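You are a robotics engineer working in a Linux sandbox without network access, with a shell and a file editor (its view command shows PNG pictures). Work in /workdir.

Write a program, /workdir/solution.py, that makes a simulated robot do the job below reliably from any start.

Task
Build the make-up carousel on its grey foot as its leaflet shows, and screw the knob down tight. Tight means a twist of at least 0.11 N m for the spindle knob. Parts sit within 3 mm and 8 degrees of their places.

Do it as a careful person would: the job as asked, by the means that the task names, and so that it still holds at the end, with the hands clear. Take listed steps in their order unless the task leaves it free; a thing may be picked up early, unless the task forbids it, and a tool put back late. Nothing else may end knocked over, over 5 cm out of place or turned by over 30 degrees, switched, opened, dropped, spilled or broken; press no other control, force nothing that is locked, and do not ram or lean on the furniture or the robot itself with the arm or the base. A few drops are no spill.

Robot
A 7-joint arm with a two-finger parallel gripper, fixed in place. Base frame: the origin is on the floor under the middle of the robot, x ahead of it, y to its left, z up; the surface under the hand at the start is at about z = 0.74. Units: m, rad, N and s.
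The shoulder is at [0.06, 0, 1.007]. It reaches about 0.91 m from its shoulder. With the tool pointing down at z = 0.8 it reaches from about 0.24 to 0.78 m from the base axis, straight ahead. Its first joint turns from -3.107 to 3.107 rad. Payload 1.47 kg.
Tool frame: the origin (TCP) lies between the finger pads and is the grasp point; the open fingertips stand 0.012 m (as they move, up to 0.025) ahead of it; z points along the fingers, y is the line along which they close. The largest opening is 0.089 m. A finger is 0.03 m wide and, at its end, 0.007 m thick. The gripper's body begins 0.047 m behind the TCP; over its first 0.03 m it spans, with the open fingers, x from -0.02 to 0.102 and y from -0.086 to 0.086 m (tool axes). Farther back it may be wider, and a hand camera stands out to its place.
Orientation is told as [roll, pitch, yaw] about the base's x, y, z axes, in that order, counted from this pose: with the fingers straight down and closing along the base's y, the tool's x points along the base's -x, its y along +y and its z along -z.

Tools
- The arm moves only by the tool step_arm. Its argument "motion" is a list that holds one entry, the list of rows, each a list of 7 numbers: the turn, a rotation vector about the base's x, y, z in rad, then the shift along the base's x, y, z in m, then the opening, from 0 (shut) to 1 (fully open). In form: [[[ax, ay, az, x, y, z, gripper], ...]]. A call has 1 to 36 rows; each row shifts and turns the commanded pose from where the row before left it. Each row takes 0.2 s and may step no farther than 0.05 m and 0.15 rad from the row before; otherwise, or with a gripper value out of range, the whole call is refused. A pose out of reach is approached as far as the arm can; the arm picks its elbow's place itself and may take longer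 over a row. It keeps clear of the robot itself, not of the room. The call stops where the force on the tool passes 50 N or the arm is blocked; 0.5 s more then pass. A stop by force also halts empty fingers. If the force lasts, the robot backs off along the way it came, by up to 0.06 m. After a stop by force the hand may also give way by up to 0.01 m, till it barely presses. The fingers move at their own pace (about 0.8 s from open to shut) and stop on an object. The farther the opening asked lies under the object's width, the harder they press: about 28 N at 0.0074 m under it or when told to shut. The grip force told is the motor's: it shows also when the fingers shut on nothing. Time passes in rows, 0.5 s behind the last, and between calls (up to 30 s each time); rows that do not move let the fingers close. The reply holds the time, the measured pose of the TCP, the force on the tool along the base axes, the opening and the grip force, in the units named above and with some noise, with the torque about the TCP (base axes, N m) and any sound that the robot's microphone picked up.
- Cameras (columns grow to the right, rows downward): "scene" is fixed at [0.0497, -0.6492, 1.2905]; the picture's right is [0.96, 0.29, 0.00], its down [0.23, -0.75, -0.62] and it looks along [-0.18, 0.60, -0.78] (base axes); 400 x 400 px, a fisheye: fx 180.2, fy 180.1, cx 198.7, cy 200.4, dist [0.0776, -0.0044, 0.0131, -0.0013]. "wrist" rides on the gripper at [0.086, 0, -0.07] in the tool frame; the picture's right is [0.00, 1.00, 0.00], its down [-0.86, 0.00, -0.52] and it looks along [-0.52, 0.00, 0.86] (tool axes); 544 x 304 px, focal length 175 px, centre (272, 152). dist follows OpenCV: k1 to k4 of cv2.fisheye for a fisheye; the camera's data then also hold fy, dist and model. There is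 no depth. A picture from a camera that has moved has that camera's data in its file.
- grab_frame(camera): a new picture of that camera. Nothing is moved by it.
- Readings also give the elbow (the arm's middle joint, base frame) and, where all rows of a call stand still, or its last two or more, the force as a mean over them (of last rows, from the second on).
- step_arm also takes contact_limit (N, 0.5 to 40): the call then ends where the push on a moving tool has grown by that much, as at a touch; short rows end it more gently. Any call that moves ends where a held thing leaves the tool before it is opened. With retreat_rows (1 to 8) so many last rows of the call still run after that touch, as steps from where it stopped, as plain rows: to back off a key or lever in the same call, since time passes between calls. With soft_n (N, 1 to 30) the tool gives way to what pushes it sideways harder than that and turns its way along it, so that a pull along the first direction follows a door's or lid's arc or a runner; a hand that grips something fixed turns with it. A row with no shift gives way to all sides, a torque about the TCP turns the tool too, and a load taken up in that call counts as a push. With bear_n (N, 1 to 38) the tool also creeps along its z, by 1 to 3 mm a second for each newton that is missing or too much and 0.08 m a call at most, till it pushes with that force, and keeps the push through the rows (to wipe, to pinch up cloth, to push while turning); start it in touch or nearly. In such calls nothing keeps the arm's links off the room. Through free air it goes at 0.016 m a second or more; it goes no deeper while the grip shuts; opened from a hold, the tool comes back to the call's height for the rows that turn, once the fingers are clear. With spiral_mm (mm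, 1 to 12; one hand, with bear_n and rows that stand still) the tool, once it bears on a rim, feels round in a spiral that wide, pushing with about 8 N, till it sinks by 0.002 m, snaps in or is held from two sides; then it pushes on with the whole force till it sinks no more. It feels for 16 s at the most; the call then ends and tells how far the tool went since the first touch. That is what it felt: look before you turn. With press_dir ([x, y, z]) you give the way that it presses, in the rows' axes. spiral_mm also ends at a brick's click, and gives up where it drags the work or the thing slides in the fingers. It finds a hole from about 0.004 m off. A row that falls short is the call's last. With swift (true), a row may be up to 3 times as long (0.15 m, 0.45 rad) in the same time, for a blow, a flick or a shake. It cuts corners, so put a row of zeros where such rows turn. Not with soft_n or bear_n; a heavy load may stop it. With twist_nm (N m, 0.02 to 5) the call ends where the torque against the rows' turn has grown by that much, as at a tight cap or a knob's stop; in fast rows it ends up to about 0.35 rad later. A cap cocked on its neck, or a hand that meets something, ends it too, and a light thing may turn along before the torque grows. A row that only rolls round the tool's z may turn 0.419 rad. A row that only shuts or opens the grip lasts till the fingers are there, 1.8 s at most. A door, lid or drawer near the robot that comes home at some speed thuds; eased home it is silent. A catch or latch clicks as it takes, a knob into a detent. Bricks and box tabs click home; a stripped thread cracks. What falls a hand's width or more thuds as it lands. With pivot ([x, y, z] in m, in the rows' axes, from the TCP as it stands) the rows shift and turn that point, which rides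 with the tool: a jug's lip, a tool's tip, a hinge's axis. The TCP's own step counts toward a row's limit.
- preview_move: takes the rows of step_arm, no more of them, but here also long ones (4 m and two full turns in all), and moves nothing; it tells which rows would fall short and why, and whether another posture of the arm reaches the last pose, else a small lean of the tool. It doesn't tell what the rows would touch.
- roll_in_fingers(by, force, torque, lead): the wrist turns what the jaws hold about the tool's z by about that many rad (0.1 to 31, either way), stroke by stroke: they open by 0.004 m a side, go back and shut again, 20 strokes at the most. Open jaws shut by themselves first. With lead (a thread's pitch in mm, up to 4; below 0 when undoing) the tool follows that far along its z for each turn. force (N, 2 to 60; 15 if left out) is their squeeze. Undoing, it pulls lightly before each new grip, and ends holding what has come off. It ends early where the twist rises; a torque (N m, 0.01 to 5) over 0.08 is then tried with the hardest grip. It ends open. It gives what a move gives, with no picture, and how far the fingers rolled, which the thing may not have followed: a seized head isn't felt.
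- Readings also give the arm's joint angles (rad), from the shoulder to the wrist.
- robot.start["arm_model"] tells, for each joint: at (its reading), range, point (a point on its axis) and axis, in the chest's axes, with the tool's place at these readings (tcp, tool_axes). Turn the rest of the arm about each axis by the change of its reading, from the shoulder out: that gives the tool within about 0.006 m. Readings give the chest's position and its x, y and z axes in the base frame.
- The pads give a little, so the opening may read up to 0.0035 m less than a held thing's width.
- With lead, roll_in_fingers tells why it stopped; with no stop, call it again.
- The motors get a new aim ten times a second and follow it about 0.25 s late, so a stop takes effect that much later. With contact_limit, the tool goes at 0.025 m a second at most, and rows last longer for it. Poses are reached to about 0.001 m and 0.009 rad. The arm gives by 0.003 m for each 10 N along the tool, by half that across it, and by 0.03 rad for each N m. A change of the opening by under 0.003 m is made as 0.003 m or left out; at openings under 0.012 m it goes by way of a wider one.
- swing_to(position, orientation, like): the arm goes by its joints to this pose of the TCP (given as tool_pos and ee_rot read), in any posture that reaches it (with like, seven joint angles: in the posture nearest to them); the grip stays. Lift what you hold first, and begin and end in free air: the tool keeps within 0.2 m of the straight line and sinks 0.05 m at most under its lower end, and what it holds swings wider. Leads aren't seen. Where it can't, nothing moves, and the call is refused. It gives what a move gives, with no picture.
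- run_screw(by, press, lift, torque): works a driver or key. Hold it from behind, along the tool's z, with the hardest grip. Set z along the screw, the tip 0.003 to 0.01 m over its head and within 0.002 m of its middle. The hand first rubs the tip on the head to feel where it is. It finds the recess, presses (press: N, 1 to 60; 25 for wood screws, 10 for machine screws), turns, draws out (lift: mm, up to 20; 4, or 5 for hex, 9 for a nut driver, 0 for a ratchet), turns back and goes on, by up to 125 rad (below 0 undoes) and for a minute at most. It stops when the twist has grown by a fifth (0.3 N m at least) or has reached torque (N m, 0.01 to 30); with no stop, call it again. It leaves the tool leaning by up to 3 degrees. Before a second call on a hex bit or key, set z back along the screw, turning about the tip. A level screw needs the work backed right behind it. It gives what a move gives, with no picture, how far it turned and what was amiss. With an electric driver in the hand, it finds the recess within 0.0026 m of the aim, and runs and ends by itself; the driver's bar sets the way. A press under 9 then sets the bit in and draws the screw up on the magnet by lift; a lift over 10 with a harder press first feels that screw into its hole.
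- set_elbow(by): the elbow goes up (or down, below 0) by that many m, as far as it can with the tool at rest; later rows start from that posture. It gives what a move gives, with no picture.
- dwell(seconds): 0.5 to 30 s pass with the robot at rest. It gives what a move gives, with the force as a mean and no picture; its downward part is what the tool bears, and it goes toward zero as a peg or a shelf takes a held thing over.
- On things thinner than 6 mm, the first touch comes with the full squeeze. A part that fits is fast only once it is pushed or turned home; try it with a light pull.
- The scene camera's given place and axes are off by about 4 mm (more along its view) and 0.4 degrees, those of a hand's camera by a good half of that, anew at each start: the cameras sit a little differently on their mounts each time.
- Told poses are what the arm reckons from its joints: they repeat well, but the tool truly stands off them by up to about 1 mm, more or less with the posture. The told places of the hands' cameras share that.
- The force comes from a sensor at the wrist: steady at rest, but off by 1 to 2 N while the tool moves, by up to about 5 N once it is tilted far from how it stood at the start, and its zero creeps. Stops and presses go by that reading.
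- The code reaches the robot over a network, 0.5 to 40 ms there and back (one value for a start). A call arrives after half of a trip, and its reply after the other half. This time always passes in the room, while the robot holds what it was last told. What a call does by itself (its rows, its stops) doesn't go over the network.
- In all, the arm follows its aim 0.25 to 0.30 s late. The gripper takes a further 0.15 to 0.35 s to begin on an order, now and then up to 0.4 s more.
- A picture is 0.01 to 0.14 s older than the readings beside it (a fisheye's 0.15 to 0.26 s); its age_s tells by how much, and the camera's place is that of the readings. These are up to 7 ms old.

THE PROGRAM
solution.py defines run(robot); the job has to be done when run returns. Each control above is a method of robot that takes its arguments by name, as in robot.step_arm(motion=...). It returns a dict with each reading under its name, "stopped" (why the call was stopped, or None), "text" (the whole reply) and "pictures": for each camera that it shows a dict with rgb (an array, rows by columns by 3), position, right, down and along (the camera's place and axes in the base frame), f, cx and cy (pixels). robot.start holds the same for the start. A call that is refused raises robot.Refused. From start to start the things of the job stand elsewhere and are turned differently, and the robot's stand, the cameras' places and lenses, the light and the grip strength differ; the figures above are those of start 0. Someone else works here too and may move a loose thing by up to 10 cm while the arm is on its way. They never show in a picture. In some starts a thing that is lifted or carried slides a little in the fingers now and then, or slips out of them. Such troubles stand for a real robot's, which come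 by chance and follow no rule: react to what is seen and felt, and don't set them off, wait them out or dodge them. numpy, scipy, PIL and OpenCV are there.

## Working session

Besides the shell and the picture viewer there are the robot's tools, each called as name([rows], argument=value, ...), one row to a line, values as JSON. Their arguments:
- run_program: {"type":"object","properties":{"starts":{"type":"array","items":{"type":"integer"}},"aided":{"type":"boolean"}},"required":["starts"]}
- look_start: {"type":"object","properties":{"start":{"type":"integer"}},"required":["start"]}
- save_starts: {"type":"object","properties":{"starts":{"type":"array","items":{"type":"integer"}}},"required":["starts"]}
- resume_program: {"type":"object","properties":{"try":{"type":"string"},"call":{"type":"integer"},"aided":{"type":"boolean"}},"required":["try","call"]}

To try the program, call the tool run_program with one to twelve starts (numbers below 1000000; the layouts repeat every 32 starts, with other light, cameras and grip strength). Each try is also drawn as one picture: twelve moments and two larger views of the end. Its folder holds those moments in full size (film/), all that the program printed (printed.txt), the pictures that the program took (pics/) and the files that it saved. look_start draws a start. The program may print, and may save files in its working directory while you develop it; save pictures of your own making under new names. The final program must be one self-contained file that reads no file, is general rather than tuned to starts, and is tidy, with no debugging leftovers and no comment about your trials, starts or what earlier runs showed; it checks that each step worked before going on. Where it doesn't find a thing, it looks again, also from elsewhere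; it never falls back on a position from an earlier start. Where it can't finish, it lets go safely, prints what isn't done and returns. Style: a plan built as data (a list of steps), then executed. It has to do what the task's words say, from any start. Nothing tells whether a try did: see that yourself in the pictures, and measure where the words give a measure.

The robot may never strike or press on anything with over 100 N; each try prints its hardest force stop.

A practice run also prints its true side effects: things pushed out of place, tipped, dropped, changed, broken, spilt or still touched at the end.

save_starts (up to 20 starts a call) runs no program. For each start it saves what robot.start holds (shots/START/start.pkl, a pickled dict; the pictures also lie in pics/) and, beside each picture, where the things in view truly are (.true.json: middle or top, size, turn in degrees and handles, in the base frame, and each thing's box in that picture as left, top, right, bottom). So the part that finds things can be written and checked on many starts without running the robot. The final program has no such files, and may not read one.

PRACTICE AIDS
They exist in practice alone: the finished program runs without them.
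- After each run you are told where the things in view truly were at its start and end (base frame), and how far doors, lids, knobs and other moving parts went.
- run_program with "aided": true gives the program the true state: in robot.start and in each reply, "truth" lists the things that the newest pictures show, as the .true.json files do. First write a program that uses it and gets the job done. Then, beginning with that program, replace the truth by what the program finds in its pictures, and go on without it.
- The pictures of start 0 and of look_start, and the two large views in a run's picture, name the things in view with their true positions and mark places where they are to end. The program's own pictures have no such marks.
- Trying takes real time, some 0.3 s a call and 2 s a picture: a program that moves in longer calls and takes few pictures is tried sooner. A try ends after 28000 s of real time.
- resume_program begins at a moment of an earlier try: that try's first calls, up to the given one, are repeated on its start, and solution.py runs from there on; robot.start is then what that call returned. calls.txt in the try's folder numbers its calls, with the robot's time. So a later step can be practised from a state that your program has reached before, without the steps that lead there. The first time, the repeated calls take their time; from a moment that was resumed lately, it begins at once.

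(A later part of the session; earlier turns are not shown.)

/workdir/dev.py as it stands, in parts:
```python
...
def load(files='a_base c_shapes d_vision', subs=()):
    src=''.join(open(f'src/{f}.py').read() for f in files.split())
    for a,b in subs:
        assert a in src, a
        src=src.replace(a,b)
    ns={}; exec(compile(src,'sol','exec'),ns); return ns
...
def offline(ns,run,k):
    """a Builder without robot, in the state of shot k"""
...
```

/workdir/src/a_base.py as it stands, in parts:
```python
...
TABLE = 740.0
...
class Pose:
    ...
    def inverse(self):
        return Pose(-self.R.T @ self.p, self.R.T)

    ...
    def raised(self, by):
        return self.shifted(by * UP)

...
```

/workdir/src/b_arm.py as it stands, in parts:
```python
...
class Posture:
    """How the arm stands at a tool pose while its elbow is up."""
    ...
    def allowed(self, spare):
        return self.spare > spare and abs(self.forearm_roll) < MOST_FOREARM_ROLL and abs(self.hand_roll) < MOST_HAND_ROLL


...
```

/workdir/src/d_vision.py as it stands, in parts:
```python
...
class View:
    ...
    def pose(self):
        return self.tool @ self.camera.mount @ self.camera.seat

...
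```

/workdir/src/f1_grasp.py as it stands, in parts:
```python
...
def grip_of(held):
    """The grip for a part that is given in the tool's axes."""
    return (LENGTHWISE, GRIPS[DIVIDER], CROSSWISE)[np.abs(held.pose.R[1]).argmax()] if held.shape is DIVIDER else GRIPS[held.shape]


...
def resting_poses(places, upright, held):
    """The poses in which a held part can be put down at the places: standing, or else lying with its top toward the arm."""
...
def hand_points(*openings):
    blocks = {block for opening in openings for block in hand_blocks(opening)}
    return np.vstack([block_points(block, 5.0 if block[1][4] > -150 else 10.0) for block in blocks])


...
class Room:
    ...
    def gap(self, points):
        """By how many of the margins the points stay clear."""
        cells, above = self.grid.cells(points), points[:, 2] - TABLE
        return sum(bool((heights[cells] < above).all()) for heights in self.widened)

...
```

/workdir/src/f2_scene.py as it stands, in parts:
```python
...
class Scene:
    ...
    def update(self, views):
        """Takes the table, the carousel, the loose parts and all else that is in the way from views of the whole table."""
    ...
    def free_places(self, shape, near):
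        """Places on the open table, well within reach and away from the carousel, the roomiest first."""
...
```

```bash
cd /workdir && cat src/f2_scene.py src/z_debug.py; cat t36.py dl.sh exp/resume.py
```

```text
# ---------------------------------------------------------------- what is known of the table

KIT = {DISH: 1, DECK: 1, CUP: 4, COLUMN: 1, DIVIDER: 4, COLLAR: 1, KNOB: 1, BALL: 6}
LIKELY = {FOOT: 0.6, DISH: 0.62, DECK: 0.35, CUP: 0.45, COLUMN: 0.42, DIVIDER: 0.3, COLLAR: 0.3, KNOB: 0.3, BALL: 0.25}


def round_the_axis(radius, z, degrees):
    return [Pose(R=spin(angle)) @ Pose([radius, 0, z]) for angle in np.radians(degrees)]


def yaw_turns(yaws):
    return [yaw * UP for yaw in yaws]


def nearest(views, point, count):
    shown = [view for view in views if view.shows(view.project(point[None])[0]).all()] or views
    return sorted(shown, key=lambda view: apart(view.pose.p, point))[:count]


def glint_at(view, ball):
    """How clearly the view shows the glint of a steel ball there."""
    pixels, depth = view.project(ball.middle[None])
    offsets = 5 * view.focal / depth[0] * (np.argwhere(disc(4)) / 4 - 1)
    return float(view.pick(view.image(Colour.glint), pixels + offsets).max())


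def hidden(thing, view, others):
    """Whether much of the thing is out of view or behind the others."""
    points = thing.points[::1 + len(thing.shape.cloud) // 100]
    offsets = points - view.pose.p
    met = [depths(view.pose.p, unit(offsets), other) < np.linalg.norm(offsets, axis=1) for other in others]
    if met and np.any(met, 0).mean() > (0.25 if thing.shape is BALL else 0.6):
        return True
    return view.shows(view.project(points)[0]).mean() < (0.7 if thing.shape is BALL else 0.25)


class Scene:
    def __init__(self):
        self.carousel = None  # the pose of the foot; once the column is on, it turns with the column
        self.built = [Thing(FOOT, Pose())]  # in the carousel's axes
        self.loose = []
        self.lost = None  # a part that has gone astray, as it was last known
        self.mistakes, self.missed = [], []  # things that a close look did not find, and those that a passing look did not
        self.bad_poses = []  # tool poses that did not work
        self.grid = self.table = self.ground = self.fixtures = None  # ground and fixtures: the heights of all else, now and at first

    def has(self, shape):
        return sum(thing.shape is shape for thing in self.built)

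    def in_seat(self, step):
        return next((thing for thing in self.built if thing.shape is step.shape and apart(thing.pose.p, step.seat.p) < 5), None)

    def turn_carousel_to(self, yaw):
        """Turns the carousel's axes, while all that is built stays where it is."""
        change = Pose(R=spin(yaw - self.carousel.yaw))
        self.carousel, self.built = self.carousel @ change, [thing.carried_by(change.inverse()) for thing in self.built]

    def placed(self):
        """The parts of the carousel that may show."""
        return [thing.carried_by(self.carousel) for thing in self.built if thing.shape is not BALL or not self.has(DISH)]

    def things(self):
        return self.loose + self.placed()

    def missing(self, shape):
        return KIT[shape] - sum(thing.shape is shape for thing in self.loose + self.built)

    def neighbours(self, thing):
        """What may hide edges of a thing or show beside them."""
        return [other for other in self.things() if other is not thing and apart(other.pose.p, thing.pose.p) < 130]

    def room(self, but=None, more=()):
        return Room(self.grid, self.ground, [thing for thing in self.things() if thing is not but] + list(more), self.bad_poses)

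    def on_table(self, grid):
        return self.table[self.grid.cells(grid.places)]

    def gone(self, thing, view):
        """Whether the view shows the bare table where the thing should be."""
        wood, material = view.share(thing, Colour.wood), view.share(thing, MAY_BE[thing.shape.material])
        if wood is None:
            return False
        bare = min(wood, 1.05 - material) > 0.27 if thing.shape in (*PLATES, CUP) else wood - 4 * material > 0.5
        others = [other for other in self.things() if apart(other.pose.p, thing.pose.p) > 15 and thing.shape not in PLATES]
        return bare and not hidden(thing, view, others)

    def moved(self, views):
        """The things that one of the views misses, but for those that were missed before and then found in their place."""
        return [thing for thing in self.loose + self.placed()[:1] if thing not in self.missed and any(self.gone(thing, view) for view in views)]

    def update(self, views):
        """Takes the table, the carousel, the loose parts and all else that is in the way from views of the whole table."""
        self.grid = self.grid or Grid(self.carousel.p, 720, 2.0)
        coarse = Grid(self.grid.corner + 720, 720, 4.0)
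        cells = coarse.cells(self.grid.places)
        self.table = table_top(coarse, views)[cells]
        heights = obstacle_heights(coarse, views)[cells] * self.table
        self.loose = [thing for thing in self.loose if not any(self.gone(thing, view) for view in views)]
        self.find_carousel(views)
        self.find_parts(views, cv2.erode(heights, disc(6)) < 200)
        for thing in self.things():
            spread = self.grid.distances_from(thing) < (22 if thing.shape is DIVIDER else 10)
            before = RACK_TOP * (thing.shape is DIVIDER) if self.ground is None else np.minimum(self.ground[spread], RACK_TOP)
            heights[spread] = np.minimum(heights[spread], before)
        self.ground = cv2.morphologyEx(cv2.morphologyEx(heights, cv2.MORPH_CLOSE, disc(4)), cv2.MORPH_OPEN, disc(2))
        self.fixtures = self.ground if self.fixtures is None else np.minimum(self.fixtures, self.ground)

    def find_carousel(self, views, others=()):
        """Looks for the carousel about its last place, by the colour of its uppermost plate and then by its edges."""
        plate, before = [thing for thing in self.built if thing.shape in PLATES][-1], self.carousel
        grid, views = Grid(before.p, 250, 2.5), nearest(views, before.p, 4)
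        score = likeness(grid, views, plate.shape, self.on_table(grid), plate.pose.p[2])[0] * (grid.distances(before.p) < 125)
        found = []
        for start, span, yaws in ((before, 5, 0.06 * np.arange(-2, 3)), (standing(grid.best(score), before.yaw), 12, 0.07 * np.arange(-8, 9))):
            self.carousel = start
            found.append((self.fit_carousel(views, span, yaws, others), self.carousel))
        self.carousel = max(found, key=lambda option: option[0])[1]

    def fit_carousel(self, views, span, yaws, others=()):
        """Brings the carousel's pose up to date; tells what share of its edges the views confirm."""
        self.carousel = search(views, self.placed(), span, yaw_turns(yaws), others) @ self.carousel
        (move,), (support,) = fit(views, [self.placed()], (2, 2, 1e-3, 1e-5, 1e-5, 0.05), others, REACHES[2:])
        self.carousel = move @ self.carousel
        return support

    def find_parts(self, views, allowed):
        grid = Grid(self.carousel.p, 720, 2.5)
        allowed = allowed[self.grid.cells(grid.places)] * (grid.distances(SHOULDER) < 930)
        for shape in filter(self.missing, KIT):
            score, yaws = likeness(grid, views, shape, self.on_table(grid))
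            new = []
            for _ in range(self.missing(shape)):
                free = self.unclaimed(grid, score * allowed, shape)
                if free.max() > LIKELY[shape]:
                    new.append(Thing(shape, standing(grid.best(free), yaws.flat[free.argmax()], TABLE + RACK_FLOOR * (shape is DIVIDER))))
                    self.loose.append(new[-1])
            way = sum(thing.pose.R[:, 0] for thing in new)
            for thing in new if shape is not BALL else ():
                span, yaws_to_try = 9, np.arange(15) * np.pi / 30 if shape.order == 4 else (0, -0.1, 0.1)[:1 + 2 * shape.order]
                if shape is DIVIDER and thing.pose.R[:, 0] @ way < 0:  # all stand the same way round in their rack
                    thing.pose, span = thing.pose @ Pose(R=spin(np.pi)), 28
                thing.pose = self.fitted(thing, nearest(views, thing.pose.p, 4), span, yaws_to_try)[0]

    def unclaimed(self, grid, score, shape):
        """The score without the places that other things take up, and lowered where it has misled before."""
        score = score.copy()
        for thing in self.things():
            if DIVIDER in (shape, thing.shape):
                score[grid.distances_from(thing) < (20 if shape is DIVIDER else shape.radius + 6)] = 0
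            else:
                score[grid.distances(thing.middle) < shape.radius + thing.shape.radius - 4] = 0
        for thing in self.mistakes:
            score[grid.distances(thing.pose.p) < 12] *= 0.6 if thing.shape is shape else 1
        return score

    def fitted(self, thing, views, span, yaws=(0,)):
        """The thing's pose within span of where it was, and how well the views confirm it."""
        if thing.shape is BALL:
            grid = Grid(thing.pose.p, 60, 1.0)
            score = likeness(grid, views, BALL, self.on_table(grid))[0] * (grid.distances(thing.pose.p) < span + 3)
            if thing.pose.p[2] == TABLE and score.max() > 0.35:
                return standing(grid.best(score), thing.pose.yaw), score.max()
            return thing.pose, 0.4 * glint_at(views[-1], thing)
        others = self.neighbours(thing)
        thing = thing.carried_by(search(views, [thing], span, yaw_turns(yaws), others))
        (move,), (support,) = fit(views, [[thing]], others=others, reaches=REACHES[2:])
        return move @ thing.pose, support

    def evidence(self, views, shape):
        """What the views show of a stray part; only pixels with the open table behind them count."""
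        gains = []
        for view in views:
            rays = view.rays(np.indices(view.clear.shape)[::-1].reshape(2, -1).T)
            cells = {z: self.grid.cells(view.pose.p + rays * (TABLE + z - view.pose.p[2]) / np.minimum(rays[:, 2:], -0.05)) for z in (0, 30, 60, 100)}
            open_table = self.table[cells[0]] * np.all([self.fixtures[cells[z]] < z + 30 for z in cells], 0)
            gains.append(evidence(view, shape, self.things()) * open_table.reshape(view.clear.shape))
        return gains

    def stray_spots(self, shape, views, near, reach):
        grid = Grid(near, reach, 4.0)
        allowed = self.on_table(grid) * (grid.distances(near) < reach)
        return likely_spots(grid, views, self.evidence(views, shape), shape, allowed)

    def find_stray(self, shape, views, spot):
        """The part that the close views show near the spot, if any, and the share of its edges that they confirm."""
        gains = self.evidence(views, shape)
        if shape is BALL:
            return locate_ball(views, gains, spot)
        others = [thing for thing in self.things() if apart(thing.middle, spot) < 130 + shape.radius]
        thing, support = locate(views, gains, shape, spot, others)
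        if shape is COLLAR and thing.pose.tilt > np.pi / 2:  # it is the same either way up
            thing.pose = thing.pose @ Pose(shape.height * UP, FLIPS[1])
        if thing.pose.tilt < 0.05:
            thing.pose = standing(thing.middle, thing.pose.yaw, thing.pose.p[2])
        if thing.heights[0] < TABLE + 2:
            thing.pose = thing.pose.at_height(TABLE) if thing.pose.tilt == 0 else thing.pose.raised(TABLE - thing.heights[0])
        return thing, support

    def claim_seats(self, steps, views):
        """Counts a part as built for each of the steps whose seat, thought to be empty, shows one."""
        for step in steps:
            if self.missing(step.shape) and not self.in_seat(step):
                self.built.append(Thing(step.shape, step.seat))
                if not self.seated(self.built[-1], views):
                    self.built.pop()

    def seated(self, part, views):
        """Whether the views show a built part in its seat."""
        *others, part = [thing.carried_by(self.carousel) for thing in sorted(self.built, key=lambda thing: thing is part)]
        if part.shape is BALL:
            glints = [glint_at(view, part) for view in views if not hidden(part, view, others)]
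            return bool(glints) and np.mean(glints) > 0.5
        options = []
        for lift in (0, 5, 10, 15)[:2 * len(views) - 1]:
            start = Thing(part.shape, part.pose.raised(lift))
            (move,), (support,) = fit(views, [[start]], (2, 2, 3, 0.05, 0.05, 0.1), others)
            options.append((support, start.carried_by(move)))
        support, seen = max(options, key=lambda option: option[0])
        return support > 0.3 and np.linalg.norm(seen.middle - part.middle) < 2.5 and seen.pose.tilt < 0.07

    def free_places(self, shape, near):
        """Places on the open table, well within reach and away from the carousel, the roomiest first."""
        grid, free = self.grid, (self.ground < 5) * self.table
        for thing in self.things():
            free[grid.distances(thing.middle) < max(thing.shape.radius, np.ptp(thing.points[:, :2], axis=0).max() / 2)] = 0
        space = cv2.distanceTransform(np.uint8(free), cv2.DIST_L2, 3) * grid.cell - shape.radius
        merit = (np.minimum(space, 70) - 0.03 * grid.distances(near) - 0.5 * np.maximum(0, np.abs(grid.distances(SHOULDER) - 540) - 100)
                 - np.maximum(0, 190 + shape.radius - grid.distances(self.carousel.p)) - 1e3 * (space < 10))
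        for _ in range(8):
            place = grid.best(merit)
            merit[grid.distances(place) < 40] = -np.inf
            yield place


# ---- development only
import pickle, time, traceback, sys
np.set_printoptions(suppress=True, precision=2, linewidth=200)
SHOTS = []
STOP_ON_LOSS = True
NAMES = {shape.name: shape for shape in KIT}
def _fmt(x):
    if isinstance(x, Thing): return f"{x.shape.name} {_fmt(x.pose)}"
    if isinstance(x, Pose): return f"{x.p.round(2)} r{turn_vector(x.R).round(3).tolist()}"
    if isinstance(x, View) or (isinstance(x, list) and x and isinstance(x[0], View)): return ""
    if isinstance(x, (float, np.floating)): return f"{x:.2f}"
    return str(x)
def _truth(b, shape, near):
    T = [t for t in (getattr(b, 'truth', None) or []) if t['name'].split()[-1] == shape.name]
    if not T: return ""
    c = near(shape.height / 2 * UP)
    t = min(T, key=lambda t: np.linalg.norm(1000 * np.array(t['centre']) - c))
    return f" | err {(c - 1000 * np.array(t['centre'])).round(1)} mytilt {np.degrees(near.tilt):.0f} yaw {np.degrees(wrap(near.yaw - np.radians(t['yaw']), 2 * np.pi / shape.order)) if shape.order else 0:.0f} tilt {t['tilt']}"
def _note(b, *what):
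    extra, s = "", b.scene
    if what[0] in ("sight", "stray", "set down"): extra = _truth(b, what[1].shape, what[1].pose)
    if what[0] in ("gripped", "hold"): extra = _truth(b, what[1].shape, b.arm.pose @ what[1].pose)
    if what[0] == "carousel": extra = _truth(b, COLUMN if s.has(COLUMN) else FOOT, what[1] @ Pose(32 * UP * s.has(COLUMN)))
    if what[0] == "seated": extra = _truth(b, s.built[-1].shape, s.carousel @ s.built[-1].pose)
    if what[0] == "surveyed":
        extra = f"missing { {k.name: s.missing(k) for k in KIT if s.missing(k)} } moved {[t.shape.name for t in s.moved(what[1])]} carousel {_fmt(s.carousel)}"
        MAPS.append((len(SHOTS), s.ground.astype(np.uint16), s.table.astype(bool), s.grid.corner))
    if what[0] == "LOST": b.lost = what[1].shape.name
    if what[0] == "TROUBLE": extra = " || " + str([l for l in b.arm.reply["text"].splitlines() if "reach" in l or "stop" in l])[:200]
    LOG.write(f"[{b.arm.reply['clock']:.0f} #{len(SHOTS) - 1} c{CALLS[0]}] " + " ".join(map(_fmt, what)) + extra + "\n"); LOG.flush()
Builder.note = _note
_seated = Scene.seated
def _s(s, part, views):
    r = _seated(s, part, views)
    if not r or len(views) > 1: B.note("UNSEATED" if not r else "SEATED", part.shape.name, len(views), _truth(B, part.shape, s.carousel @ part.pose))
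    return r
Scene.seated = _s
MAPS = []
def _picture(b):
    r = b.robot.grab_frame(camera="wrist"); b.truth = r.get("truth")
    f = sys._getframe(1); tag = []
    while f and f.f_code.co_name != "carry_out": tag.append(f.f_code.co_name); f = f.f_back
    SHOTS.append(dict(pic=r["pictures"]["wrist"], truth=b.truth, tag=tag[:4], call=CALLS[0], reply={k: v for k, v in {**b.arm.reply, **r}.items() if k not in ("truth", "pictures", "text")}, state=_state(b)))
    return {**b.arm.reply, "pictures": r["pictures"]}
def _state(b):
    P = lambda p: (p.p.copy(), p.R.copy()); s = b.scene
    if not hasattr(b, "camera"): return None
    return dict(carousel=s.carousel and P(s.carousel), built=[(t.shape.name, P(t.pose)) for t in s.built], loose=[(t.shape.name, P(t.pose)) for t in s.loose],
                held=b.held and (b.held.shape.name, P(b.held.pose)), seat=P(b.camera.seat), wood=b.camera.wood, jaws=b.arm.jaws)
Builder.picture = _picture
_init = Builder.__init__
def _new(b, robot):
    global B
    B = b; _init(b, robot)
Builder.__init__ = _new
CALLS = [0]
class _Counting:
    def __init__(self, robot): self.robot = robot
    def __getattr__(self, name):
        value = getattr(self.robot, name)
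        if name in ("start", "Refused"): return value
        def call(**kw):
            try: r = value(**kw)
            except self.robot.Refused as e: LOG.write(f"   refused {name} {np.round(kw['position'], 2) if name == 'swing_to' else ''} {str(e)[-60:]}\n"); raise
            CALLS[0] += 1
            if r.get("sound") or "sound" in r.get("text", ""): LOG.write(f"   SOUND c{CALLS[0]} {[l for l in r['text'].splitlines() if 'sound' in l]}\n")
            return r
        return call
_run = run
def run(robot):
    global LOG
    LOG = open("log.txt", "w"); t0 = time.process_time()
    try: _run(_Counting(robot))
    except BaseException: print(traceback.format_exc()[-40:]); LOG.write(traceback.format_exc())
    LOG.write(f"cpu {time.process_time() - t0:.0f}\n")
    pickle.dump(dict(shots=SHOTS, maps=MAPS), open("shots.pkl", "wb"))
import dev,numpy as np,cv2,sys,time
ns=dev.load(dev.ALL); globals().update({k:v for k,v in ns.items() if not k.startswith('__')})
np.set_printoptions(suppress=True,precision=0,linewidth=200)
ims=[]
for a in sys.argv[1:]:
    run,k=a.split(':'); b,S=dev.offline(ns,run,int(k)); s=b.scene; t=([x for x in s.loose if x.pose.tilt>0.02] or s.loose)[-1]
    room=s.room(t); print(a,t.shape.name,t.middle,'tilt %.0f'%np.degrees(t.pose.tilt),'axis %.0f r %.0f'%(apart(t.middle,s.carousel.p),apart(t.middle,SHOULDER)),'way %.1f'%b.way_aside(t)[0])
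    out=[]
    for pitch,slide in STYLES:
        for tool in grasps(t,pitch,slide):
            held=t.carried_by(tool.inverse()); g=grip_of(held); H=hand_points(g.width,g.width+g.play); P=tool(H)
            pen=room.widened[0][room.grid.cells(P)]-(P[:,2]-TABLE); i=pen.argmax()
            places=list(islice(s.free_places(t.shape,t.pose.p),2))
            out.append((room.cost(tool,H,max(tool.p[2]+130,940)),(pen>0).sum(),round(np.degrees(pitch)),slide,g.width,Posture(tool).allowed(0),H[i],pen[i],[round(b.seat_cost(s.room(),held,resting_poses(places,u,held))[0],1) for u in (1,0)]))
    for o in sorted(out,key=lambda o:o[:2])[:5]: print('   cost %.1f n %d pitch %d slide %d w %.0f ok %d at %s pen %.0f rest %s'%(*o[:8],' '.join(map(str,o[8]))))
    c=room.grid.cells(t.middle); R=75; m=np.maximum(room.widened[2][c[0]-R:c[0]+R,c[1]-R:c[1]+R],0); im=cv2.applyColorMap(np.uint8(np.clip(np.sqrt(m)*20,0,255)),cv2.COLORMAP_JET)
    r,cc=room.grid.cells(t.points); im[r-c[0]+R,cc-c[1]+R]=255; ims.append(cv2.resize(im[::-1],None,fx=2.4,fy=2.4,interpolation=0))
dev.sheet(ims,4,'v/a.png')
#!/bin/bash
for f in runs/$1*/log.txt; do echo "== $f"; grep -E "STEP |stray|set down|TROUBLE|touched|Error| SEATED|^cpu" $f | grep -v "forced drop" | sed -e 's/ r\[[^]]*\]//' -e 's/^\[[0-9]* \(#[0-9]*\) c[0-9]*\]/\1/' -e 's/ || .*//' -e '/set down/s/ | err.*//' -e 's/  */ /g' -e 's/\(stray .*\] [01]\.[0-9]*\) \[[^]]*\]/\1/' | awk '{ if ($2=="STEP" && $3!="dropped" && $3!="FAILED") {p=$0} else { if (p) print p; p=""; print } }' | cut -c1-${2:-120}; done

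def revive(robot, run, shot):
    D = pickle.load(open(f"/workdir/runs/{run}/shots.pkl", "rb")); st = D["shots"][shot]["state"]
    b = Builder(robot); names = {**NAMES, "foot": FOOT}; s = b.scene
    T = lambda x: Thing(names[x[0]], Pose(*x[1]))
    s.carousel, s.built, s.loose, b.held = Pose(*st["carousel"]), [T(x) for x in st["built"]], [T(x) for x in st["loose"]], st["held"] and T(st["held"])
    b.camera.seat, b.camera.wood = Pose(*st["seat"]), st["wood"]
    _, ground, table, corner = [m for m in D["maps"] if m[0] <= shot + 1][-1]
    s.grid = Grid(corner + 720, 720, 2.0); s.ground, s.table, b.surveys = ground.astype(np.float32), table.astype(np.float32), 1
    b.arm.jaws = st["jaws"]; s.fixtures = np.min([m[1] for m in D["maps"] if m[0] <= shot + 1], 0).astype(np.float32)
    return b
def tr(b, name, near):
    T = [t for t in b.arm.reply.get("truth") or b.truth or [] if t['name'].split()[-1] == name]
    return min(T, key=lambda t: np.linalg.norm(1000 * np.array(t['centre']) - near), default=None)
```

```bash
cd /workdir && cat src/e1_scene.py src/e2_locate.py; cat dev.py | sed -n 1,80p; cat ed.py
```

```text
# ---------------------------------------------------------------- finding things on the table

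RACK_FLOOR, RACK_TOP, RIM = 5.0, 16.0, 8.0


class Grid:
    """Square cells over a piece of the table."""

    def __init__(self, middle, half, cell):
        self.cell, self.count = cell, 2 * int(half / cell) + 1
        self.corner = np.array(middle[:2], float) - cell * (self.count // 2)
        self.places = self.corner + cell * np.stack(np.meshgrid(*[np.arange(self.count)] * 2), -1)

    def cells(self, points):
        column, row = np.moveaxis(np.clip(np.round((points[..., :2] - self.corner) / self.cell).astype(int), 0, self.count - 1), -1, 0)
        return row, column

    def distances(self, point):
        return np.linalg.norm(self.places - point[:2], axis=-1)

    def distances_from(self, thing):
        """How far each cell is from what the thing covers, seen from above."""
        outline = cv2.convexHull(np.int32(self.cells(thing.pose(thing.shape.corners))[::-1]).T.copy())
        return self.cell * cv2.distanceTransform(cv2.fillConvexPoly(np.ones((self.count,) * 2, np.uint8), outline, 0), cv2.DIST_L2, 5)

    def best(self, score):
        return self.places.reshape(-1, 2)[score.argmax()]

    def lay(self, view, image, height):
        """The image as it lies on the level plane that high over the table."""
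        plane = np.c_[[self.cell, 0, 0], [0, self.cell, 0], np.r_[self.corner, TABLE + height] - view.pose.p]
        local = view.pose.R.T @ plane
        lens = np.array([[view.focal, 0, view.centre[0]], [0, view.focal, view.centre[1]], [0, 0, 1]])
        laid = cv2.warpPerspective(image.astype(np.float32), lens @ local, (self.count,) * 2, flags=cv2.INTER_LINEAR | cv2.WARP_INVERSE_MAP)
        steps = np.arange(self.count)
        return laid * (local[2, 0] * steps + local[2, 1] * steps[:, None] + local[2, 2] > 1)

    def agreed(self, views, test, height):
        """How much the views agree on a colour that passes the test at that height; near and steep views count most."""
        total = weight = 0.0
        for view in views:
            drop = max(view.pose.p[2] - TABLE - height, 1.0)
            share = self.lay(view, view.clear, height) * drop / np.hypot(self.distances(view.pose.p), drop) ** 3 * 400 ** 2
            total, weight = total + share * self.lay(view, view.image(test), height), weight + share
        return (total / (weight + 0.15)).astype(np.float32)

    def mean_over(self, values, region):
        """The mean of values over a region about each cell; the region is a test of x and y."""
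        x, y = np.meshgrid(*[self.cell * np.arange(-int(110 / self.cell), int(110 / self.cell) + 1)] * 2)
        kernel = region(x, y).astype(np.float32)
        rim = min(np.flatnonzero(kernel.any(0) | kernel.any(1))[0], len(kernel) - 1 - np.flatnonzero(kernel.any(0) | kernel.any(1))[-1])
        kernel = kernel[rim:len(kernel) - rim, rim:len(kernel) - rim]
        return cv2.filter2D(values, -1, kernel / kernel.sum())


def band(inner, outer, sector=None):
    def region(x, y):
        inside = (np.hypot(x, y) >= inner) & (np.hypot(x, y) <= outer)
        return inside if sector is None else inside & (np.abs(wrap(np.arctan2(y, x) - sector * np.pi / 4)) < 0.5)
    return region


def strip(yaw, x0, x1, y0, y1):
    def region(x, y):
        along, across = x * np.cos(yaw) + y * np.sin(yaw), y * np.cos(yaw) - x * np.sin(yaw)
        return (along >= x0) & (along <= x1) & (across >= y0) & (across <= y1)
    return region


# For each round part: its material, the height of its face, the ring that shows the material and the ring that does not.
FACES = {
    FOOT: (Colour.grey, 12, (0, 64), (76, 88)), DISH: (Colour.green, 12, (0, 80), (92, 102)), DECK: (Colour.green, 10, (0, 66), (76, 84)),
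    CUP: (Colour.pink, 45, (0, 18), (25, 32)), COLUMN: (Colour.white, 86, (7, 18), (24, 31)), COLLAR: (Colour.black, 10, (6, 13), (18, 25)),
    KNOB: (Colour.brass, 25, (0, 12), (20, 27)), BALL: (Colour.steel, 11, (0, 5.5), (11, 17))}


def likeness(grid, views, shape, table, lift=0.0):
    """For each cell, how much the views look as if the shape stood there (lift above the table), and with which yaw."""
    if shape is DIVIDER:
        white, rack = grid.agreed(views, Colour.white, 65), grid.agreed(views, Colour.brown, RACK_TOP)
        yaws = np.arange(32) * np.pi / 16
        scores = [grid.mean_over(white, strip(yaw, -34, 8, -2.5, 2.5))
                  - np.maximum(grid.mean_over(white, strip(yaw, -34, 8, 8, 16)), grid.mean_over(white, strip(yaw, -34, 8, -16, -8)))
                  - 0.3 * grid.mean_over(white, strip(yaw, -54, -40, -3, 3)) for yaw in yaws]
        scores = [score * step(grid.mean_over(rack, strip(yaw, -40, 40, -18, 18)), 0.0, 0.25) for score, yaw in zip(scores, yaws)]
        return np.max(scores, 0), yaws[np.argmax(scores, 0)]
    material, height, inner, outer = FACES[shape]
    face, wood = grid.agreed(views, material, height + lift) * table, grid.agreed(views, Colour.wood, 0) * table
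    round_it = np.sort([grid.mean_over(face, band(*outer, sector)) for sector in range(8)], 0)
    score = grid.mean_over(face, band(*inner)) - (round_it[-2:] if shape is BALL else round_it[-5:]).mean(0)
    about = band(shape.radius + 6, shape.radius + 36)
    in_the_open = step(grid.mean_over(wood, about) / (grid.mean_over(table, about) + 0.01), 0.1, 0.35)
    return score * in_the_open * grid.mean_over(table, band(0, 9)) ** 2, np.zeros(score.shape)


def table_top(grid, views):
    """The cells of the table: the rectangle about the largest stretch of wood, less its rim."""
    patches, count = ndimage.label(ndimage.binary_opening(grid.agreed(views, Colour.wood, 0) > 0.5, np.ones((3, 3))))
    table = np.zeros(patches.shape, np.uint8)
    if count:
        largest = patches == 1 + np.bincount(patches.ravel())[1:].argmax()
        outline = cv2.boxPoints(cv2.minAreaRect(np.argwhere(largest)[:, ::-1].astype(np.float32)))
        cv2.fillConvexPoly(table, np.round(outline).astype(np.int32), 1)
    return cv2.erode(table, disc(round(RIM / grid.cell))).astype(np.float32)


def obstacle_heights(grid, views):
    """For each cell, the lowest height at which the views see past it, to the table or to a low wooden block."""
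    heights = np.full((grid.count,) * 2, 300.0, np.float32)
    for level in (280, 250, 220, 200, 180, 160, 140, 120, 100, 85, 70, 55, 45, 35, 25, RACK_TOP):
        past = [(np.maximum(view.image(Colour.wood), view.image(Colour.brown)) > 0.5) * view.clear for view in views]
        heights[sum(grid.lay(view, image, level) for view, image in zip(views, past)) > 1.5] = level
    heights[(grid.agreed(views, Colour.wood, 0) > 0.5) & (grid.agreed(views, Colour.brown, RACK_TOP) < 0.3)] = 0
    return heights


# ---------------------------------------------------------------- finding a part that may lie in any way

PLATES = (FOOT, DISH, DECK)
ANY_WAY = (4, 4, 4, 0.15, 0.15, 0.15)
ORIENTATIONS = Rotation.create_group("I").as_matrix() @ turn([0.2, 0.13, 0.0])
FLIPS = [np.diag(signs) for signs in ((1, 1, 1), (1, -1, -1), (-1, -1, 1), (-1, 1, -1))]


def evidence(view, shape, known):
    """For each pixel: 1 where it shows the shape's material and no known thing explains that, -1 where the shape cannot be."""
    material = cv2.dilate(step(view.image(Colour.glint), 0, 0.6), disc(4)) if shape is BALL else view.image(MAY_BE[shape.material])
    gain = 2 * material - 1
    for thing in known:
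        covered = view.covered_by(thing)
        if covered.any():
            stands_out = thing.shape in PLATES and material[covered].mean() < 0.4
            gain[covered] = np.clip(gain[covered], -0.3, float(stands_out))
    return gain * view.clear


def likely_spots(grid, views, gains, shape, allowed):
    """The points over the grid at which the views agree best on something unexplained, the likeliest first."""
    heights = np.arange(3, 35 if shape is BALL else 170, 5)
    patch = band(0, min(0.7 * shape.radius, 25))
    scores = np.array([grid.mean_over(sum(grid.lay(view, gain, height) for view, gain in zip(views, gains)), patch) for height in heights])
    score = scores.max(0) * allowed
    while score.max() > 0.3:
        place = grid.best(score)
        yield np.r_[place, TABLE + heights[scores.argmax(0).flat[score.argmax()]]]
        score[grid.distances(place) < shape.radius + 20] = 0


def overlap(views, gains, points):
    """The evidence within the outline of the points, summed over the views."""
    total = 0.0
    for view, gain in zip(views, gains):
        outline = cv2.convexHull(np.int32(8 * np.clip(view.project(points)[0], 0, np.subtract(gain.shape[::-1], 1))))
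        left, top, width, height = cv2.boundingRect(outline // 8)
        mask = cv2.fillConvexPoly(np.zeros((height, width), np.float32), outline - [8 * left, 8 * top], 1.0, shift=3)
        total += float(np.vdot(mask, gain[top:top + height, left:left + width]))
    return total


def outline_poses(views, gains, shape, spot):
    """Poses near the spot in which the shape's outline covers the evidence best."""
    centre = Pose(-shape.height / 2 * UP)
    corners, arm = centre(shape.corners), np.hypot(shape.radius, shape.height / 2)

    def merit(pose):
        points = pose(corners)
        return overlap(views, gains, points) - 30 * max(0.0, TABLE - 1 - points[:, 2].min())

    def climb(best, size):
        for _ in range(5):
            before = best
            for nudge in size * np.vstack([np.eye(6), -np.eye(6)]):
                pose = Pose(best[1].p + nudge[:3], turn(1.5 * nudge[3:] / arm) @ best[1].R)
                best = max(best, (merit(pose), pose), key=lambda option: option[0])
            if best is before:
                break
        return best

    options = [(merit(Pose(spot, R)), Pose(spot, R)) for R in ORIENTATIONS]
    for count, size in ((40, 0.16), (16, 0.08), (8, 0.04), (6, 0.02)):
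        options = sorted([climb(option, size * arm) for option in sorted(options, key=lambda option: -option[0])[:count]], key=lambda option: -option[0])
    return [pose @ Pose(R=flip) @ centre for _, pose in options[:3] for flip in FLIPS[:4 if shape is DIVIDER else 2]]


def locate(views, gains, shape, spot, others):
    """The part near the spot as the views show it, and the share of its edges that they confirm."""
    def refined(thing):
        (move,), (support,) = fit(views, [[thing]], ANY_WAY, others, (5, 4) + REACHES, Pose(thing.middle))
        return support, thing.carried_by(move)

    support, thing = max((refined(Thing(shape, pose)) for pose in outline_poses(views, gains, shape, spot)), key=lambda option: option[0])
    if shape.order == 4:
        turns = [yaw * thing.pose.R[:, 2] for yaw in np.arange(15) * np.pi / 30]
        support, thing = refined(thing.carried_by(search(views, [thing], 1, turns, others)))
    return thing, support


def locate_ball(views, gains, spot):
    """The ball near the spot, and how clearly it shows; its glint seems to lie half its radius over its middle."""
    grid, heights = Grid(spot, 20, 1.0), np.arange(12, 36, 2)
    glints = [cv2.GaussianBlur(cv2.dilate(view.image(Colour.glint) * (gain > 0), disc(1)), (0, 0), 1.5) for view, gain in zip(views, gains)]
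    seen = np.sort([[grid.lay(view, glint, height) for view, glint in zip(views, glints)] for height in heights], 1)
    scores = (seen[:, :-1].sum(1) + 0.3 * seen[:, -1]) / (len(views) - 0.7)
    level = scores.max((1, 2)).argmax()
    lift = heights[level] - 1.5 * BALL.radius
    return Thing(BALL, standing(grid.best(scores[level]), 0.0, TABLE + lift * (lift > 3))), scores.max()
import pickle, glob, json, numpy as np, cv2
def surveys():
    out={}
    for f in sorted(glob.glob('runs/007_start[237]/survey.pkl')+glob.glob('runs/008_*/survey.pkl')):
        out[int(f.split('start')[1].split('/')[0])]=pickle.load(open(f,'rb'))
    return out
def truth(s,S):
    T={}
    L=[t for x in S for t in x['truth']]
    for c in ['wrist','scene']: L+=json.load(open(f'shots/{s}/pics/000_{c}.true.json'))['things']
    for t in L: T[(t['name'].split()[-1],tuple(t['centre']))]=t
    by={}
    for (n,c),t in T.items(): by.setdefault(n,[]).append(np.r_[np.array(c)*1000,np.radians(t['yaw'])])
    return by
def sheet(ims,cols,name,scale=1):
    ims=list(ims)
    while len(ims)%cols: ims.append(ims[0]*0)
    im=np.vstack([np.hstack(ims[i:i+cols]) for i in range(0,len(ims),cols)])
    if scale!=1: im=cv2.resize(im,None,fx=scale,fy=scale,interpolation=cv2.INTER_AREA if scale<1 else cv2.INTER_CUBIC)
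    cv2.imwrite(name,im)
def load(files='a_base c_shapes d_vision', subs=()):
    src=''.join(open(f'src/{f}.py').read() for f in files.split())
    for a,b in subs:
        assert a in src, a
        src=src.replace(a,b)
    ns={}; exec(compile(src,'sol','exec'),ns); return ns
def as_reply(x): return dict(x['reply'],pictures=dict(wrist=x['pic']))
def views_of(ns,S):
    cam=ns['Camera'](as_reply(S[0]))
    for x in S[:8]: cam.learn_wood(x['pic']['rgb'])
    return cam,[ns['View'](as_reply(x),cam) for x in S]
def overlay(ns,view,bodies,size=440,label='',others=(),pad=14):
    T=ns['traces']([view],[ns['Thing'](s,p) for s,p in bodies],others); U=[view.project(t.points)[0] for t in T]
    col=np.concatenate([t.sides.sum(0) for t in T]) if T else [0,0]
    u=np.vstack(U) if U else np.array([[200,100.],[340,240]])
    lo=u.min(0);hi=u.max(0);c=(lo+hi)/2;k=(size-20)/((hi-lo).max()+pad)
    M=np.array([[k,0,size/2-k*c[0]],[0,k,size/2-k*c[1]]]); im=cv2.warpAffine(view.rgb[...,::-1],M,(size,size),flags=cv2.INTER_CUBIC)
    for x,q in zip((u-c)*k+size/2,col): cv2.circle(im,tuple(np.round(x*8).astype(int)),9,[(0,0,0),(0,0,255),(255,0,0)][q],-1,cv2.LINE_AA,3)
    cv2.putText(im,label,(5,15),0,.5,(0,0,255)); return im

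def shots(run):
    return pickle.load(open(glob.glob(f'runs/{run}/shots.pkl')[0],'rb'))
def restore(ns,shot,first):
    """camera and view for a saved shot"""
    cam=ns['Camera'](as_reply(first))
    st=shot['state']
    if st: cam.seat=ns['Pose'](*st['seat']); cam.wood=st['wood']
    return cam
def view_at(ns,S,k,cam=None):
    return ns['View'](as_reply(S[k]),cam or restore(ns,S[k],S[0]))
def true_things(shot,name=None):
    return [(t['name'].split()[-1],1000*np.array(t['centre']),t) for t in shot['truth'] or [] if name is None or t['name'].split()[-1]==name]
def true_bodies(ns,shot):
    """upright true things as (shape,pose)"""
    out=[]; SH={ns[n].name:ns[n] for n in 'FOOT BALL DISH COLUMN DIVIDER DECK COLLAR KNOB CUP'.split()}
    for n,c,t in true_things(shot):
        if n in SH and (t['tilt']<3 or n=='ball'):
            s=SH[n]; z=c[2]-s.height/2
            if abs(z-740)<1.2: z=740
            out.append((s,ns['standing'](c,np.radians(t['yaw'])*(s.order>0),z)))
    return out
def splat(ns,v,bodies):
    depth=np.full(v.rgb.shape[:2],1e4,np.float32); lab=np.full(depth.shape,-1)
    for i,(s,p) in enumerate(bodies):
        u,d=v.project(p(s.cloud)); u=np.round(u).astype(int); ok=(u[:,0]>=0)&(u[:,0]<544)&(u[:,1]>=0)&(u[:,1]<304)&(d>20)
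        if not ok.any(): continue
        D=np.full(depth.shape,1e4,np.float32); np.minimum.at(D,(u[ok,1],u[ok,0]),d[ok])
        k=int(2*175/np.median(d[ok])*1.3)+2; D=cv2.morphologyEx(D,cv2.MORPH_OPEN,np.ones((k|1,k|1),np.uint8))
        lab[D<depth]=i; depth=np.minimum(depth,D)
    return lab

def survey_sets(ns):
    """yields (name, views, truth dict name->list of xyz yaw)"""
    for s,S in surveys().items():
        cam,V=views_of(ns,S[:8]); ns['fit'](V,[],reaches=(7,6,5,4,3,2,1.5),camera_slack=(3,3,3,1e-6,1e-6,1e-6)) if V[0].opening>85 else None
        yield f'old{s}',V,truth(s,S)
    for f in sorted(glob.glob('runs/02[148]*/shots.pkl')+glob.glob('runs/0[3-9]*/shots.pkl')):
        S=pickle.load(open(f,'rb'))['shots']; ks=[k for k,x in enumerate(S) if 'survey' in x['tag']][:11]
        if len(ks)<11 or not S[ks[0]]['truth'] or f[5:8] in ('020',): continue
        cam=restore(ns,S[-1],S[0]); cam.seat=ns['Pose'](); V=[ns['View'](as_reply(S[k]),cam) for k in ks]
def sub(f,old,new,count=1):
    p=f'src/{f}.py'; s=open(p).read()
    assert s.count(old)>=1,(f,old); assert count!=1 or s.count(old)==1,(f,old,s.count(old))
    open(p,'w').write(s.replace(old,new))
def between(f,a,b,new):
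    p=f'src/{f}.py'; s=open(p).read(); i=s.index(a); j=s.index(b,i+len(a)) if b else len(s)
    open(p,'w').write(s[:i]+new+s[j:])
```

```bash
cd /workdir && ./dl.sh 041_start6 130 | tail -60
```

```text
#215 stray divider [488.08 305.07 778.17] 0.10 | err [ 7.4 20.8 4.6] mytilt 89 yaw 38 tilt 90
#218 stray divider [894. 180.13 779.78] 0.06 | err [174.1 0.7 5.3] mytilt 89 yaw 79 tilt 0
#221 stray divider [463.62 601.18 786.77] 0.27 | err [ 32.5 238. -23.7] mytilt 106 yaw 162 tilt 0
#230 TROUBLE the divider is not in its seat
#250 stray divider [885.73 171.35 791.06] 0.06 | err [214.8 263.1 63.4] mytilt 61 yaw -128 tilt 90
#253 stray divider [470.93 619.47 780.67] 0.20 | err [ 24.2 236.1 -16.5] mytilt 81 yaw -34 tilt 0
#256 stray divider [500.85 650.57 875.03] 0.28 | err [ 69.9 284.1 65.3] mytilt 105 yaw -18 tilt 0
#259 set down divider [723.75 -85.85 742.03]
#259 TROUBLE the divider is only half turned over
#265 stray divider [723.67 -85.03 742.07] 0.61 | err [-0.1 0.6 0.1] mytilt 90 yaw 0 tilt 90
#282 stray divider [922.34 225.3 793.3 ] 0.05 | err [213.7 281.4 47.4] mytilt 97 yaw -114 tilt 90
#285 stray divider [463.83 602.75 784.37] 0.28 | err [ 33.4 236.6 -23.5] mytilt 101 yaw -19 tilt 0
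#288 stray divider [501.86 648.19 878.25] 0.16 | err [ 68.9 302.5 63.3] mytilt 116 yaw -29 tilt 0
#291 set down divider [723.75 -85.85 742.01]
#291 TROUBLE the divider is only half turned over
#297 stray divider [723.36 -85.59 742.23] 0.59 | err [-0.4 0.3 0.2] mytilt 90 yaw 1 tilt 90
#314 stray divider [920.28 180.01 796.28] 0.10 | err [204.9 280.7 63.9] mytilt 71 yaw -40 tilt 90
#317 stray divider [528.75 634.59 853.38] 0.24 | err [ 80.3 289.6 77.6] mytilt 29 yaw -92 tilt 0
#320 stray divider [465.73 599.89 803.51] 0.20 | err [ 34.6 239.5 -11.1] mytilt 115 yaw -20 tilt 0
#323 set down divider [723.75 -85.85 742. ]
#323 TROUBLE the divider is only half turned over
#323 STEP FAILED
#323 STEP divider 3 into its groove
#323 TROUBLE no divider is to be seen
#334 TROUBLE no divider is to be seen
#345 TROUBLE no divider is to be seen
#356 TROUBLE no divider is to be seen
#367 TROUBLE no divider is to be seen
#378 TROUBLE no divider is to be seen
#378 STEP FAILED
#378 STEP divider 4 into its groove
#378 TROUBLE no divider is to be seen
#389 TROUBLE no divider is to be seen
#400 TROUBLE no divider is to be seen
#411 TROUBLE no divider is to be seen
#422 TROUBLE no divider is to be seen
#433 TROUBLE no divider is to be seen
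#433 STEP FAILED
#439 STEP collar over the spindle
#442 STEP dropped at [551. 266. 929.] from axis 113
#449 stray collar [511.92 288.55 808.57] 0.17 | err [-11.3 31.2 66. ] mytilt 61 yaw 0 tilt 0
#452 stray collar [523.07 253.35 740. ] 0.51 | err [0.1 0.4 0. ] mytilt 0 yaw 0 tilt 0
#463 TROUBLE the collar is out of the hand's reach
#469 stray collar [482.95 313.37 753.45] 0.03 | err [-37.9 57.7 12.1] mytilt 43 yaw 0 tilt 0
#480 TROUBLE the collar is out of the hand's reach
#486 stray collar [485.91 311.73 761.87] 0.10 | err [-38.3 54.3 18.9] mytilt 67 yaw 0 tilt 0
#497 TROUBLE the collar is out of the hand's reach
#503 stray collar [486.61 314.62 751.89] 0.00 | err [-37.6 58.1 10.3] mytilt 48 yaw 0 tilt 0
#514 TROUBLE the collar is out of the hand's reach
#520 stray collar [486.43 312.15 763.43] 0.05 | err [-36.4 55.1 21.4] mytilt 54 yaw 0 tilt 0
#531 TROUBLE the collar is out of the hand's reach
#531 STEP FAILED
#544 STEP cup 2 into its hole
#547 STEP dropped at [553. 72. 817.] from axis 261
#554 stray cup [552.69 72.01 740. ] 0.69 | err [-0.3 0. 0.5] mytilt 0 yaw 0 tilt 0
#577 STEP cup 4 into its hole
#586 TROUBLE the cup is not in its seat
#592 stray cup [487.35 335.66 853.02] 0.67 | err [-0.3 0.4 -0.3] mytilt 16 yaw 0 tilt 15
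#606 set down cup [396. 514. 740.]
cpu 579
```

```bash
cd /workdir && sed -n 80,140p dev.py; cat > t37.py <<'EOF'
import dev,numpy as np,cv2,sys,time
ns=dev.load(dev.ALL); globals().update({k:v for k,v in ns.items() if not k.startswith('__')})
np.set_printoptions(suppress=True,precision=2,linewidth=200)
for a in sys.argv[1:]:
    run,k=a.split(':'); b,S=dev.offline(ns,run,int(k)); s=b.scene
    held=b.held; print(a,held and (held.pose.p,held.pose.R), b.arm.pose.p)
    if not held: continue
    room=s.room(); places=list(s.free_places(held.shape,b.arm.pose.p)); print(np.array(places).round(0).tolist())
    w=grip_of(held).width; H=hand_points(w,w+8)
    for place in places[:2]:
        for seat in resting_poses([place],True,held)[::2]:
            tool=seat@held.pose.inverse(); P=tool(H)
            print('   lean %.2f low %.1f ok %d %d gap %d'%(np.arccos(-tool.R[2,2]),P[:,2].min()-TABLE,Posture(tool).allowed(0),Posture(tool.raised(175)).allowed(0),room.gap(P)),end=';')
        print()
EOF
python t37.py 041_start6:291 2>&1 | cut -c1-700; grep -n "#29[01] " runs/041_start6/log.txt | cut -c1-200
```

```text
        cam=restore(ns,S[-1],S[0]); cam.seat=ns['Pose'](); V=[ns['View'](as_reply(S[k]),cam) for k in ks]
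        ns['fit'](V,[],reaches=(7,6,5,4,3,2,1.5),camera_slack=(3,3,3,1e-6,1e-6,1e-6))
        T={}
        for k in ks:
            for n,c,t in true_things(S[k]): T[(n,tuple(np.round(c/4)))]=np.r_[c,np.radians(t['yaw'])]
        by={}
        for (n,_),x in T.items(): by.setdefault(n,[]).append(x)
        del S
        yield f[5:-10],V,by

def saved_surveys(ns,only=None):
    for name,V,C,T in pickle.load(open('data/surveys.pkl','rb')):
        if only and name not in only: continue
        cam=object.__new__(ns['Camera']); cam.mount,cam.seat,cam.wood=ns['Pose'](*C['mount']),ns['Pose'](*C['seat']),C['wood']; out=[]
        for x in V:
            tool=ns['Pose'](*x['tool']); c=tool@cam.mount
            pic=dict(rgb=x['rgb'],f=x['focal'],cx=x['centre'][0]+.5,cy=x['centre'][1]+.5,position=c.p/1000,right=c.R[:,0],down=c.R[:,1],along=c.R[:,2])
            out.append(ns['View'](dict(pictures=dict(wrist=pic),opening=x['opening']/1000,tool_pos=tool.p/1000,ee_rot=[0,0,0]),cam))
        yield name,out,T

class Fake:
    class Refused(Exception): pass
def offline(ns,run,k):
    """a Builder without robot, in the state of shot k"""
    D=shots(run); S=D['shots']; st=S[k]['state']; g=ns
    b=object.__new__(g['Builder']); b.scene=s=g['Scene'](); b.camera=restore(ns,S[k],S[0])
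    names={x.name:x for x in [*g['KIT'],g['FOOT']]}; T=lambda x:g['Thing'](names[x[0]],g['Pose'](*x[1]))
    s.carousel,s.built,s.loose,b.held=g['Pose'](*st['carousel']),[T(x) for x in st['built']],[T(x) for x in st['loose']],st['held'] and T(st['held'])
    _,ground,table,corner=[m for m in D['maps'] if m[0]<=k+1][-1]
    s.grid=g['Grid'](corner+720,720,2.0); s.ground,s.table=ground.astype(np.float32),table.astype(np.float32); s.fixtures=np.min([m[1] for m in D["maps"] if m[0]<=k+1],0).astype(np.float32)
    return b,S
ALL='a_base b_arm c_shapes d_vision e1_scene e2_locate f1_grasp f2_scene g_build'
Traceback (most recent call last):
  File "/workdir/t37.py", line 6, in <module>
    held=b.held; print(a,held and (held.pose.p,held.pose.R), b.arm.pose.p)
                                                             ^^^^^
AttributeError: 'Builder' object has no attribute 'arm'
218:[1967 #290 c1212] sight divider [723.97 -85.14 742.07] r[-1.261, -1.12, 1.119] 0.54 | err [0.2 0.5 0.1] mytilt 90 yaw 0 tilt 90
219:[1971 #291 c1216] gripped divider [12.96  0.06 28.68] r[1.513, -1.511, -0.979] 0.52 | err [ 0.6 -0.1  0.1] mytilt 90 yaw 0 tilt 90
220:[1984 #291 c1223] set down divider [723.75 -85.85 742.01] r[-1.267, -1.114, 1.114] | err [0. 0. 0.] mytilt 90 yaw -0 tilt 90
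221:[1984 #291 c1223] TROUBLE the divider is only half turned over || []
```

```bash
cd /workdir && sed -i 's/held=b.held; print/b.arm=type("A",(),dict(pose=tool_pose(S[int(k)]["reply"])))(); held=b.held; print/' t37.py && python t37.py 041_start6:291 2>&1 | cut -c1-700; python t36.py 041_start6:288
```

```text
041_start6:291 (array([12.56, -0.  , 28.5 ]), array([[-0.  , -0.41, -0.91],
       [-1.  , -0.  ,  0.  ],
       [-0.  ,  0.91, -0.41]])) [701.  -82.9 763. ]
[[694.0, -82.0], [710.0, -44.0], [712.0, -118.0], [734.0, -76.0], [232.0, 406.0], [688.0, -10.0], [670.0, -114.0], [740.0, -148.0]]
   lean 1.15 low -46.2 ok 0 0 gap 0;   lean 1.15 low -46.2 ok 0 0 gap 0;   lean 1.15 low -46.2 ok 0 0 gap 0;   lean 1.15 low -46.2 ok 0 0 gap 0;   lean 1.15 low -46.2 ok 0 0 gap 0;   lean 1.15 low -46.2 ok 0 0 gap 0;   lean 1.15 low -46.2 ok 1 1 gap 0;   lean 1.15 low -46.2 ok 1 1 gap 0;   lean 1.15 low -46.2 ok 0 0 gap 0;   lean 1.15 low -46.2 ok 0 0 gap 0;   lean 1.15 low -46.2 ok 0 1 gap 0;   lean 1.15 low -46.2 ok 1 1 gap 0;
   lean 1.15 low -46.2 ok 0 0 gap 0;   lean 1.15 low -46.2 ok 0 0 gap 0;   lean 1.15 low -46.2 ok 0 0 gap 0;   lean 1.15 low -46.2 ok 0 0 gap 0;   lean 1.15 low -46.2 ok 0 0 gap 0;   lean 1.15 low -46.2 ok 0 0 gap 0;   lean 1.15 low -46.2 ok 1 1 gap 0;   lean 1.15 low -46.2 ok 1 1 gap 0;   lean 1.15 low -46.2 ok 0 0 gap 0;   lean 1.15 low -46.2 ok 0 0 gap 0;   lean 1.15 low -46.2 ok 0 1 gap 0;   lean 1.15 low -46.2 ok 1 1 gap 0;
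041_start6:288 divider [694. -81. 742.] tilt 90 axis 464 r 639 way 2.9
   cost 0.0 n 0 pitch 0 slide 9 w 72 ok 1 at [15. 43. 18.] pen -1 rest inf 0.0
   cost 0.0 n 0 pitch 0 slide 0 w 72 ok 1 at [15. 43. 18.] pen -1 rest inf 0.0
   cost 0.0 n 0 pitch 0 slide -9 w 72 ok 1 at [15. 43. 18.] pen -1 rest inf 0.0
   cost 0.0 n 0 pitch -12 slide 0 w 72 ok 1 at [-15.  43.  18.] pen -1 rest inf 0.0
   cost 0.0 n 0 pitch -24 slide 0 w 72 ok 1 at [-15.  43.  18.] pen -1 rest inf 0.1
```

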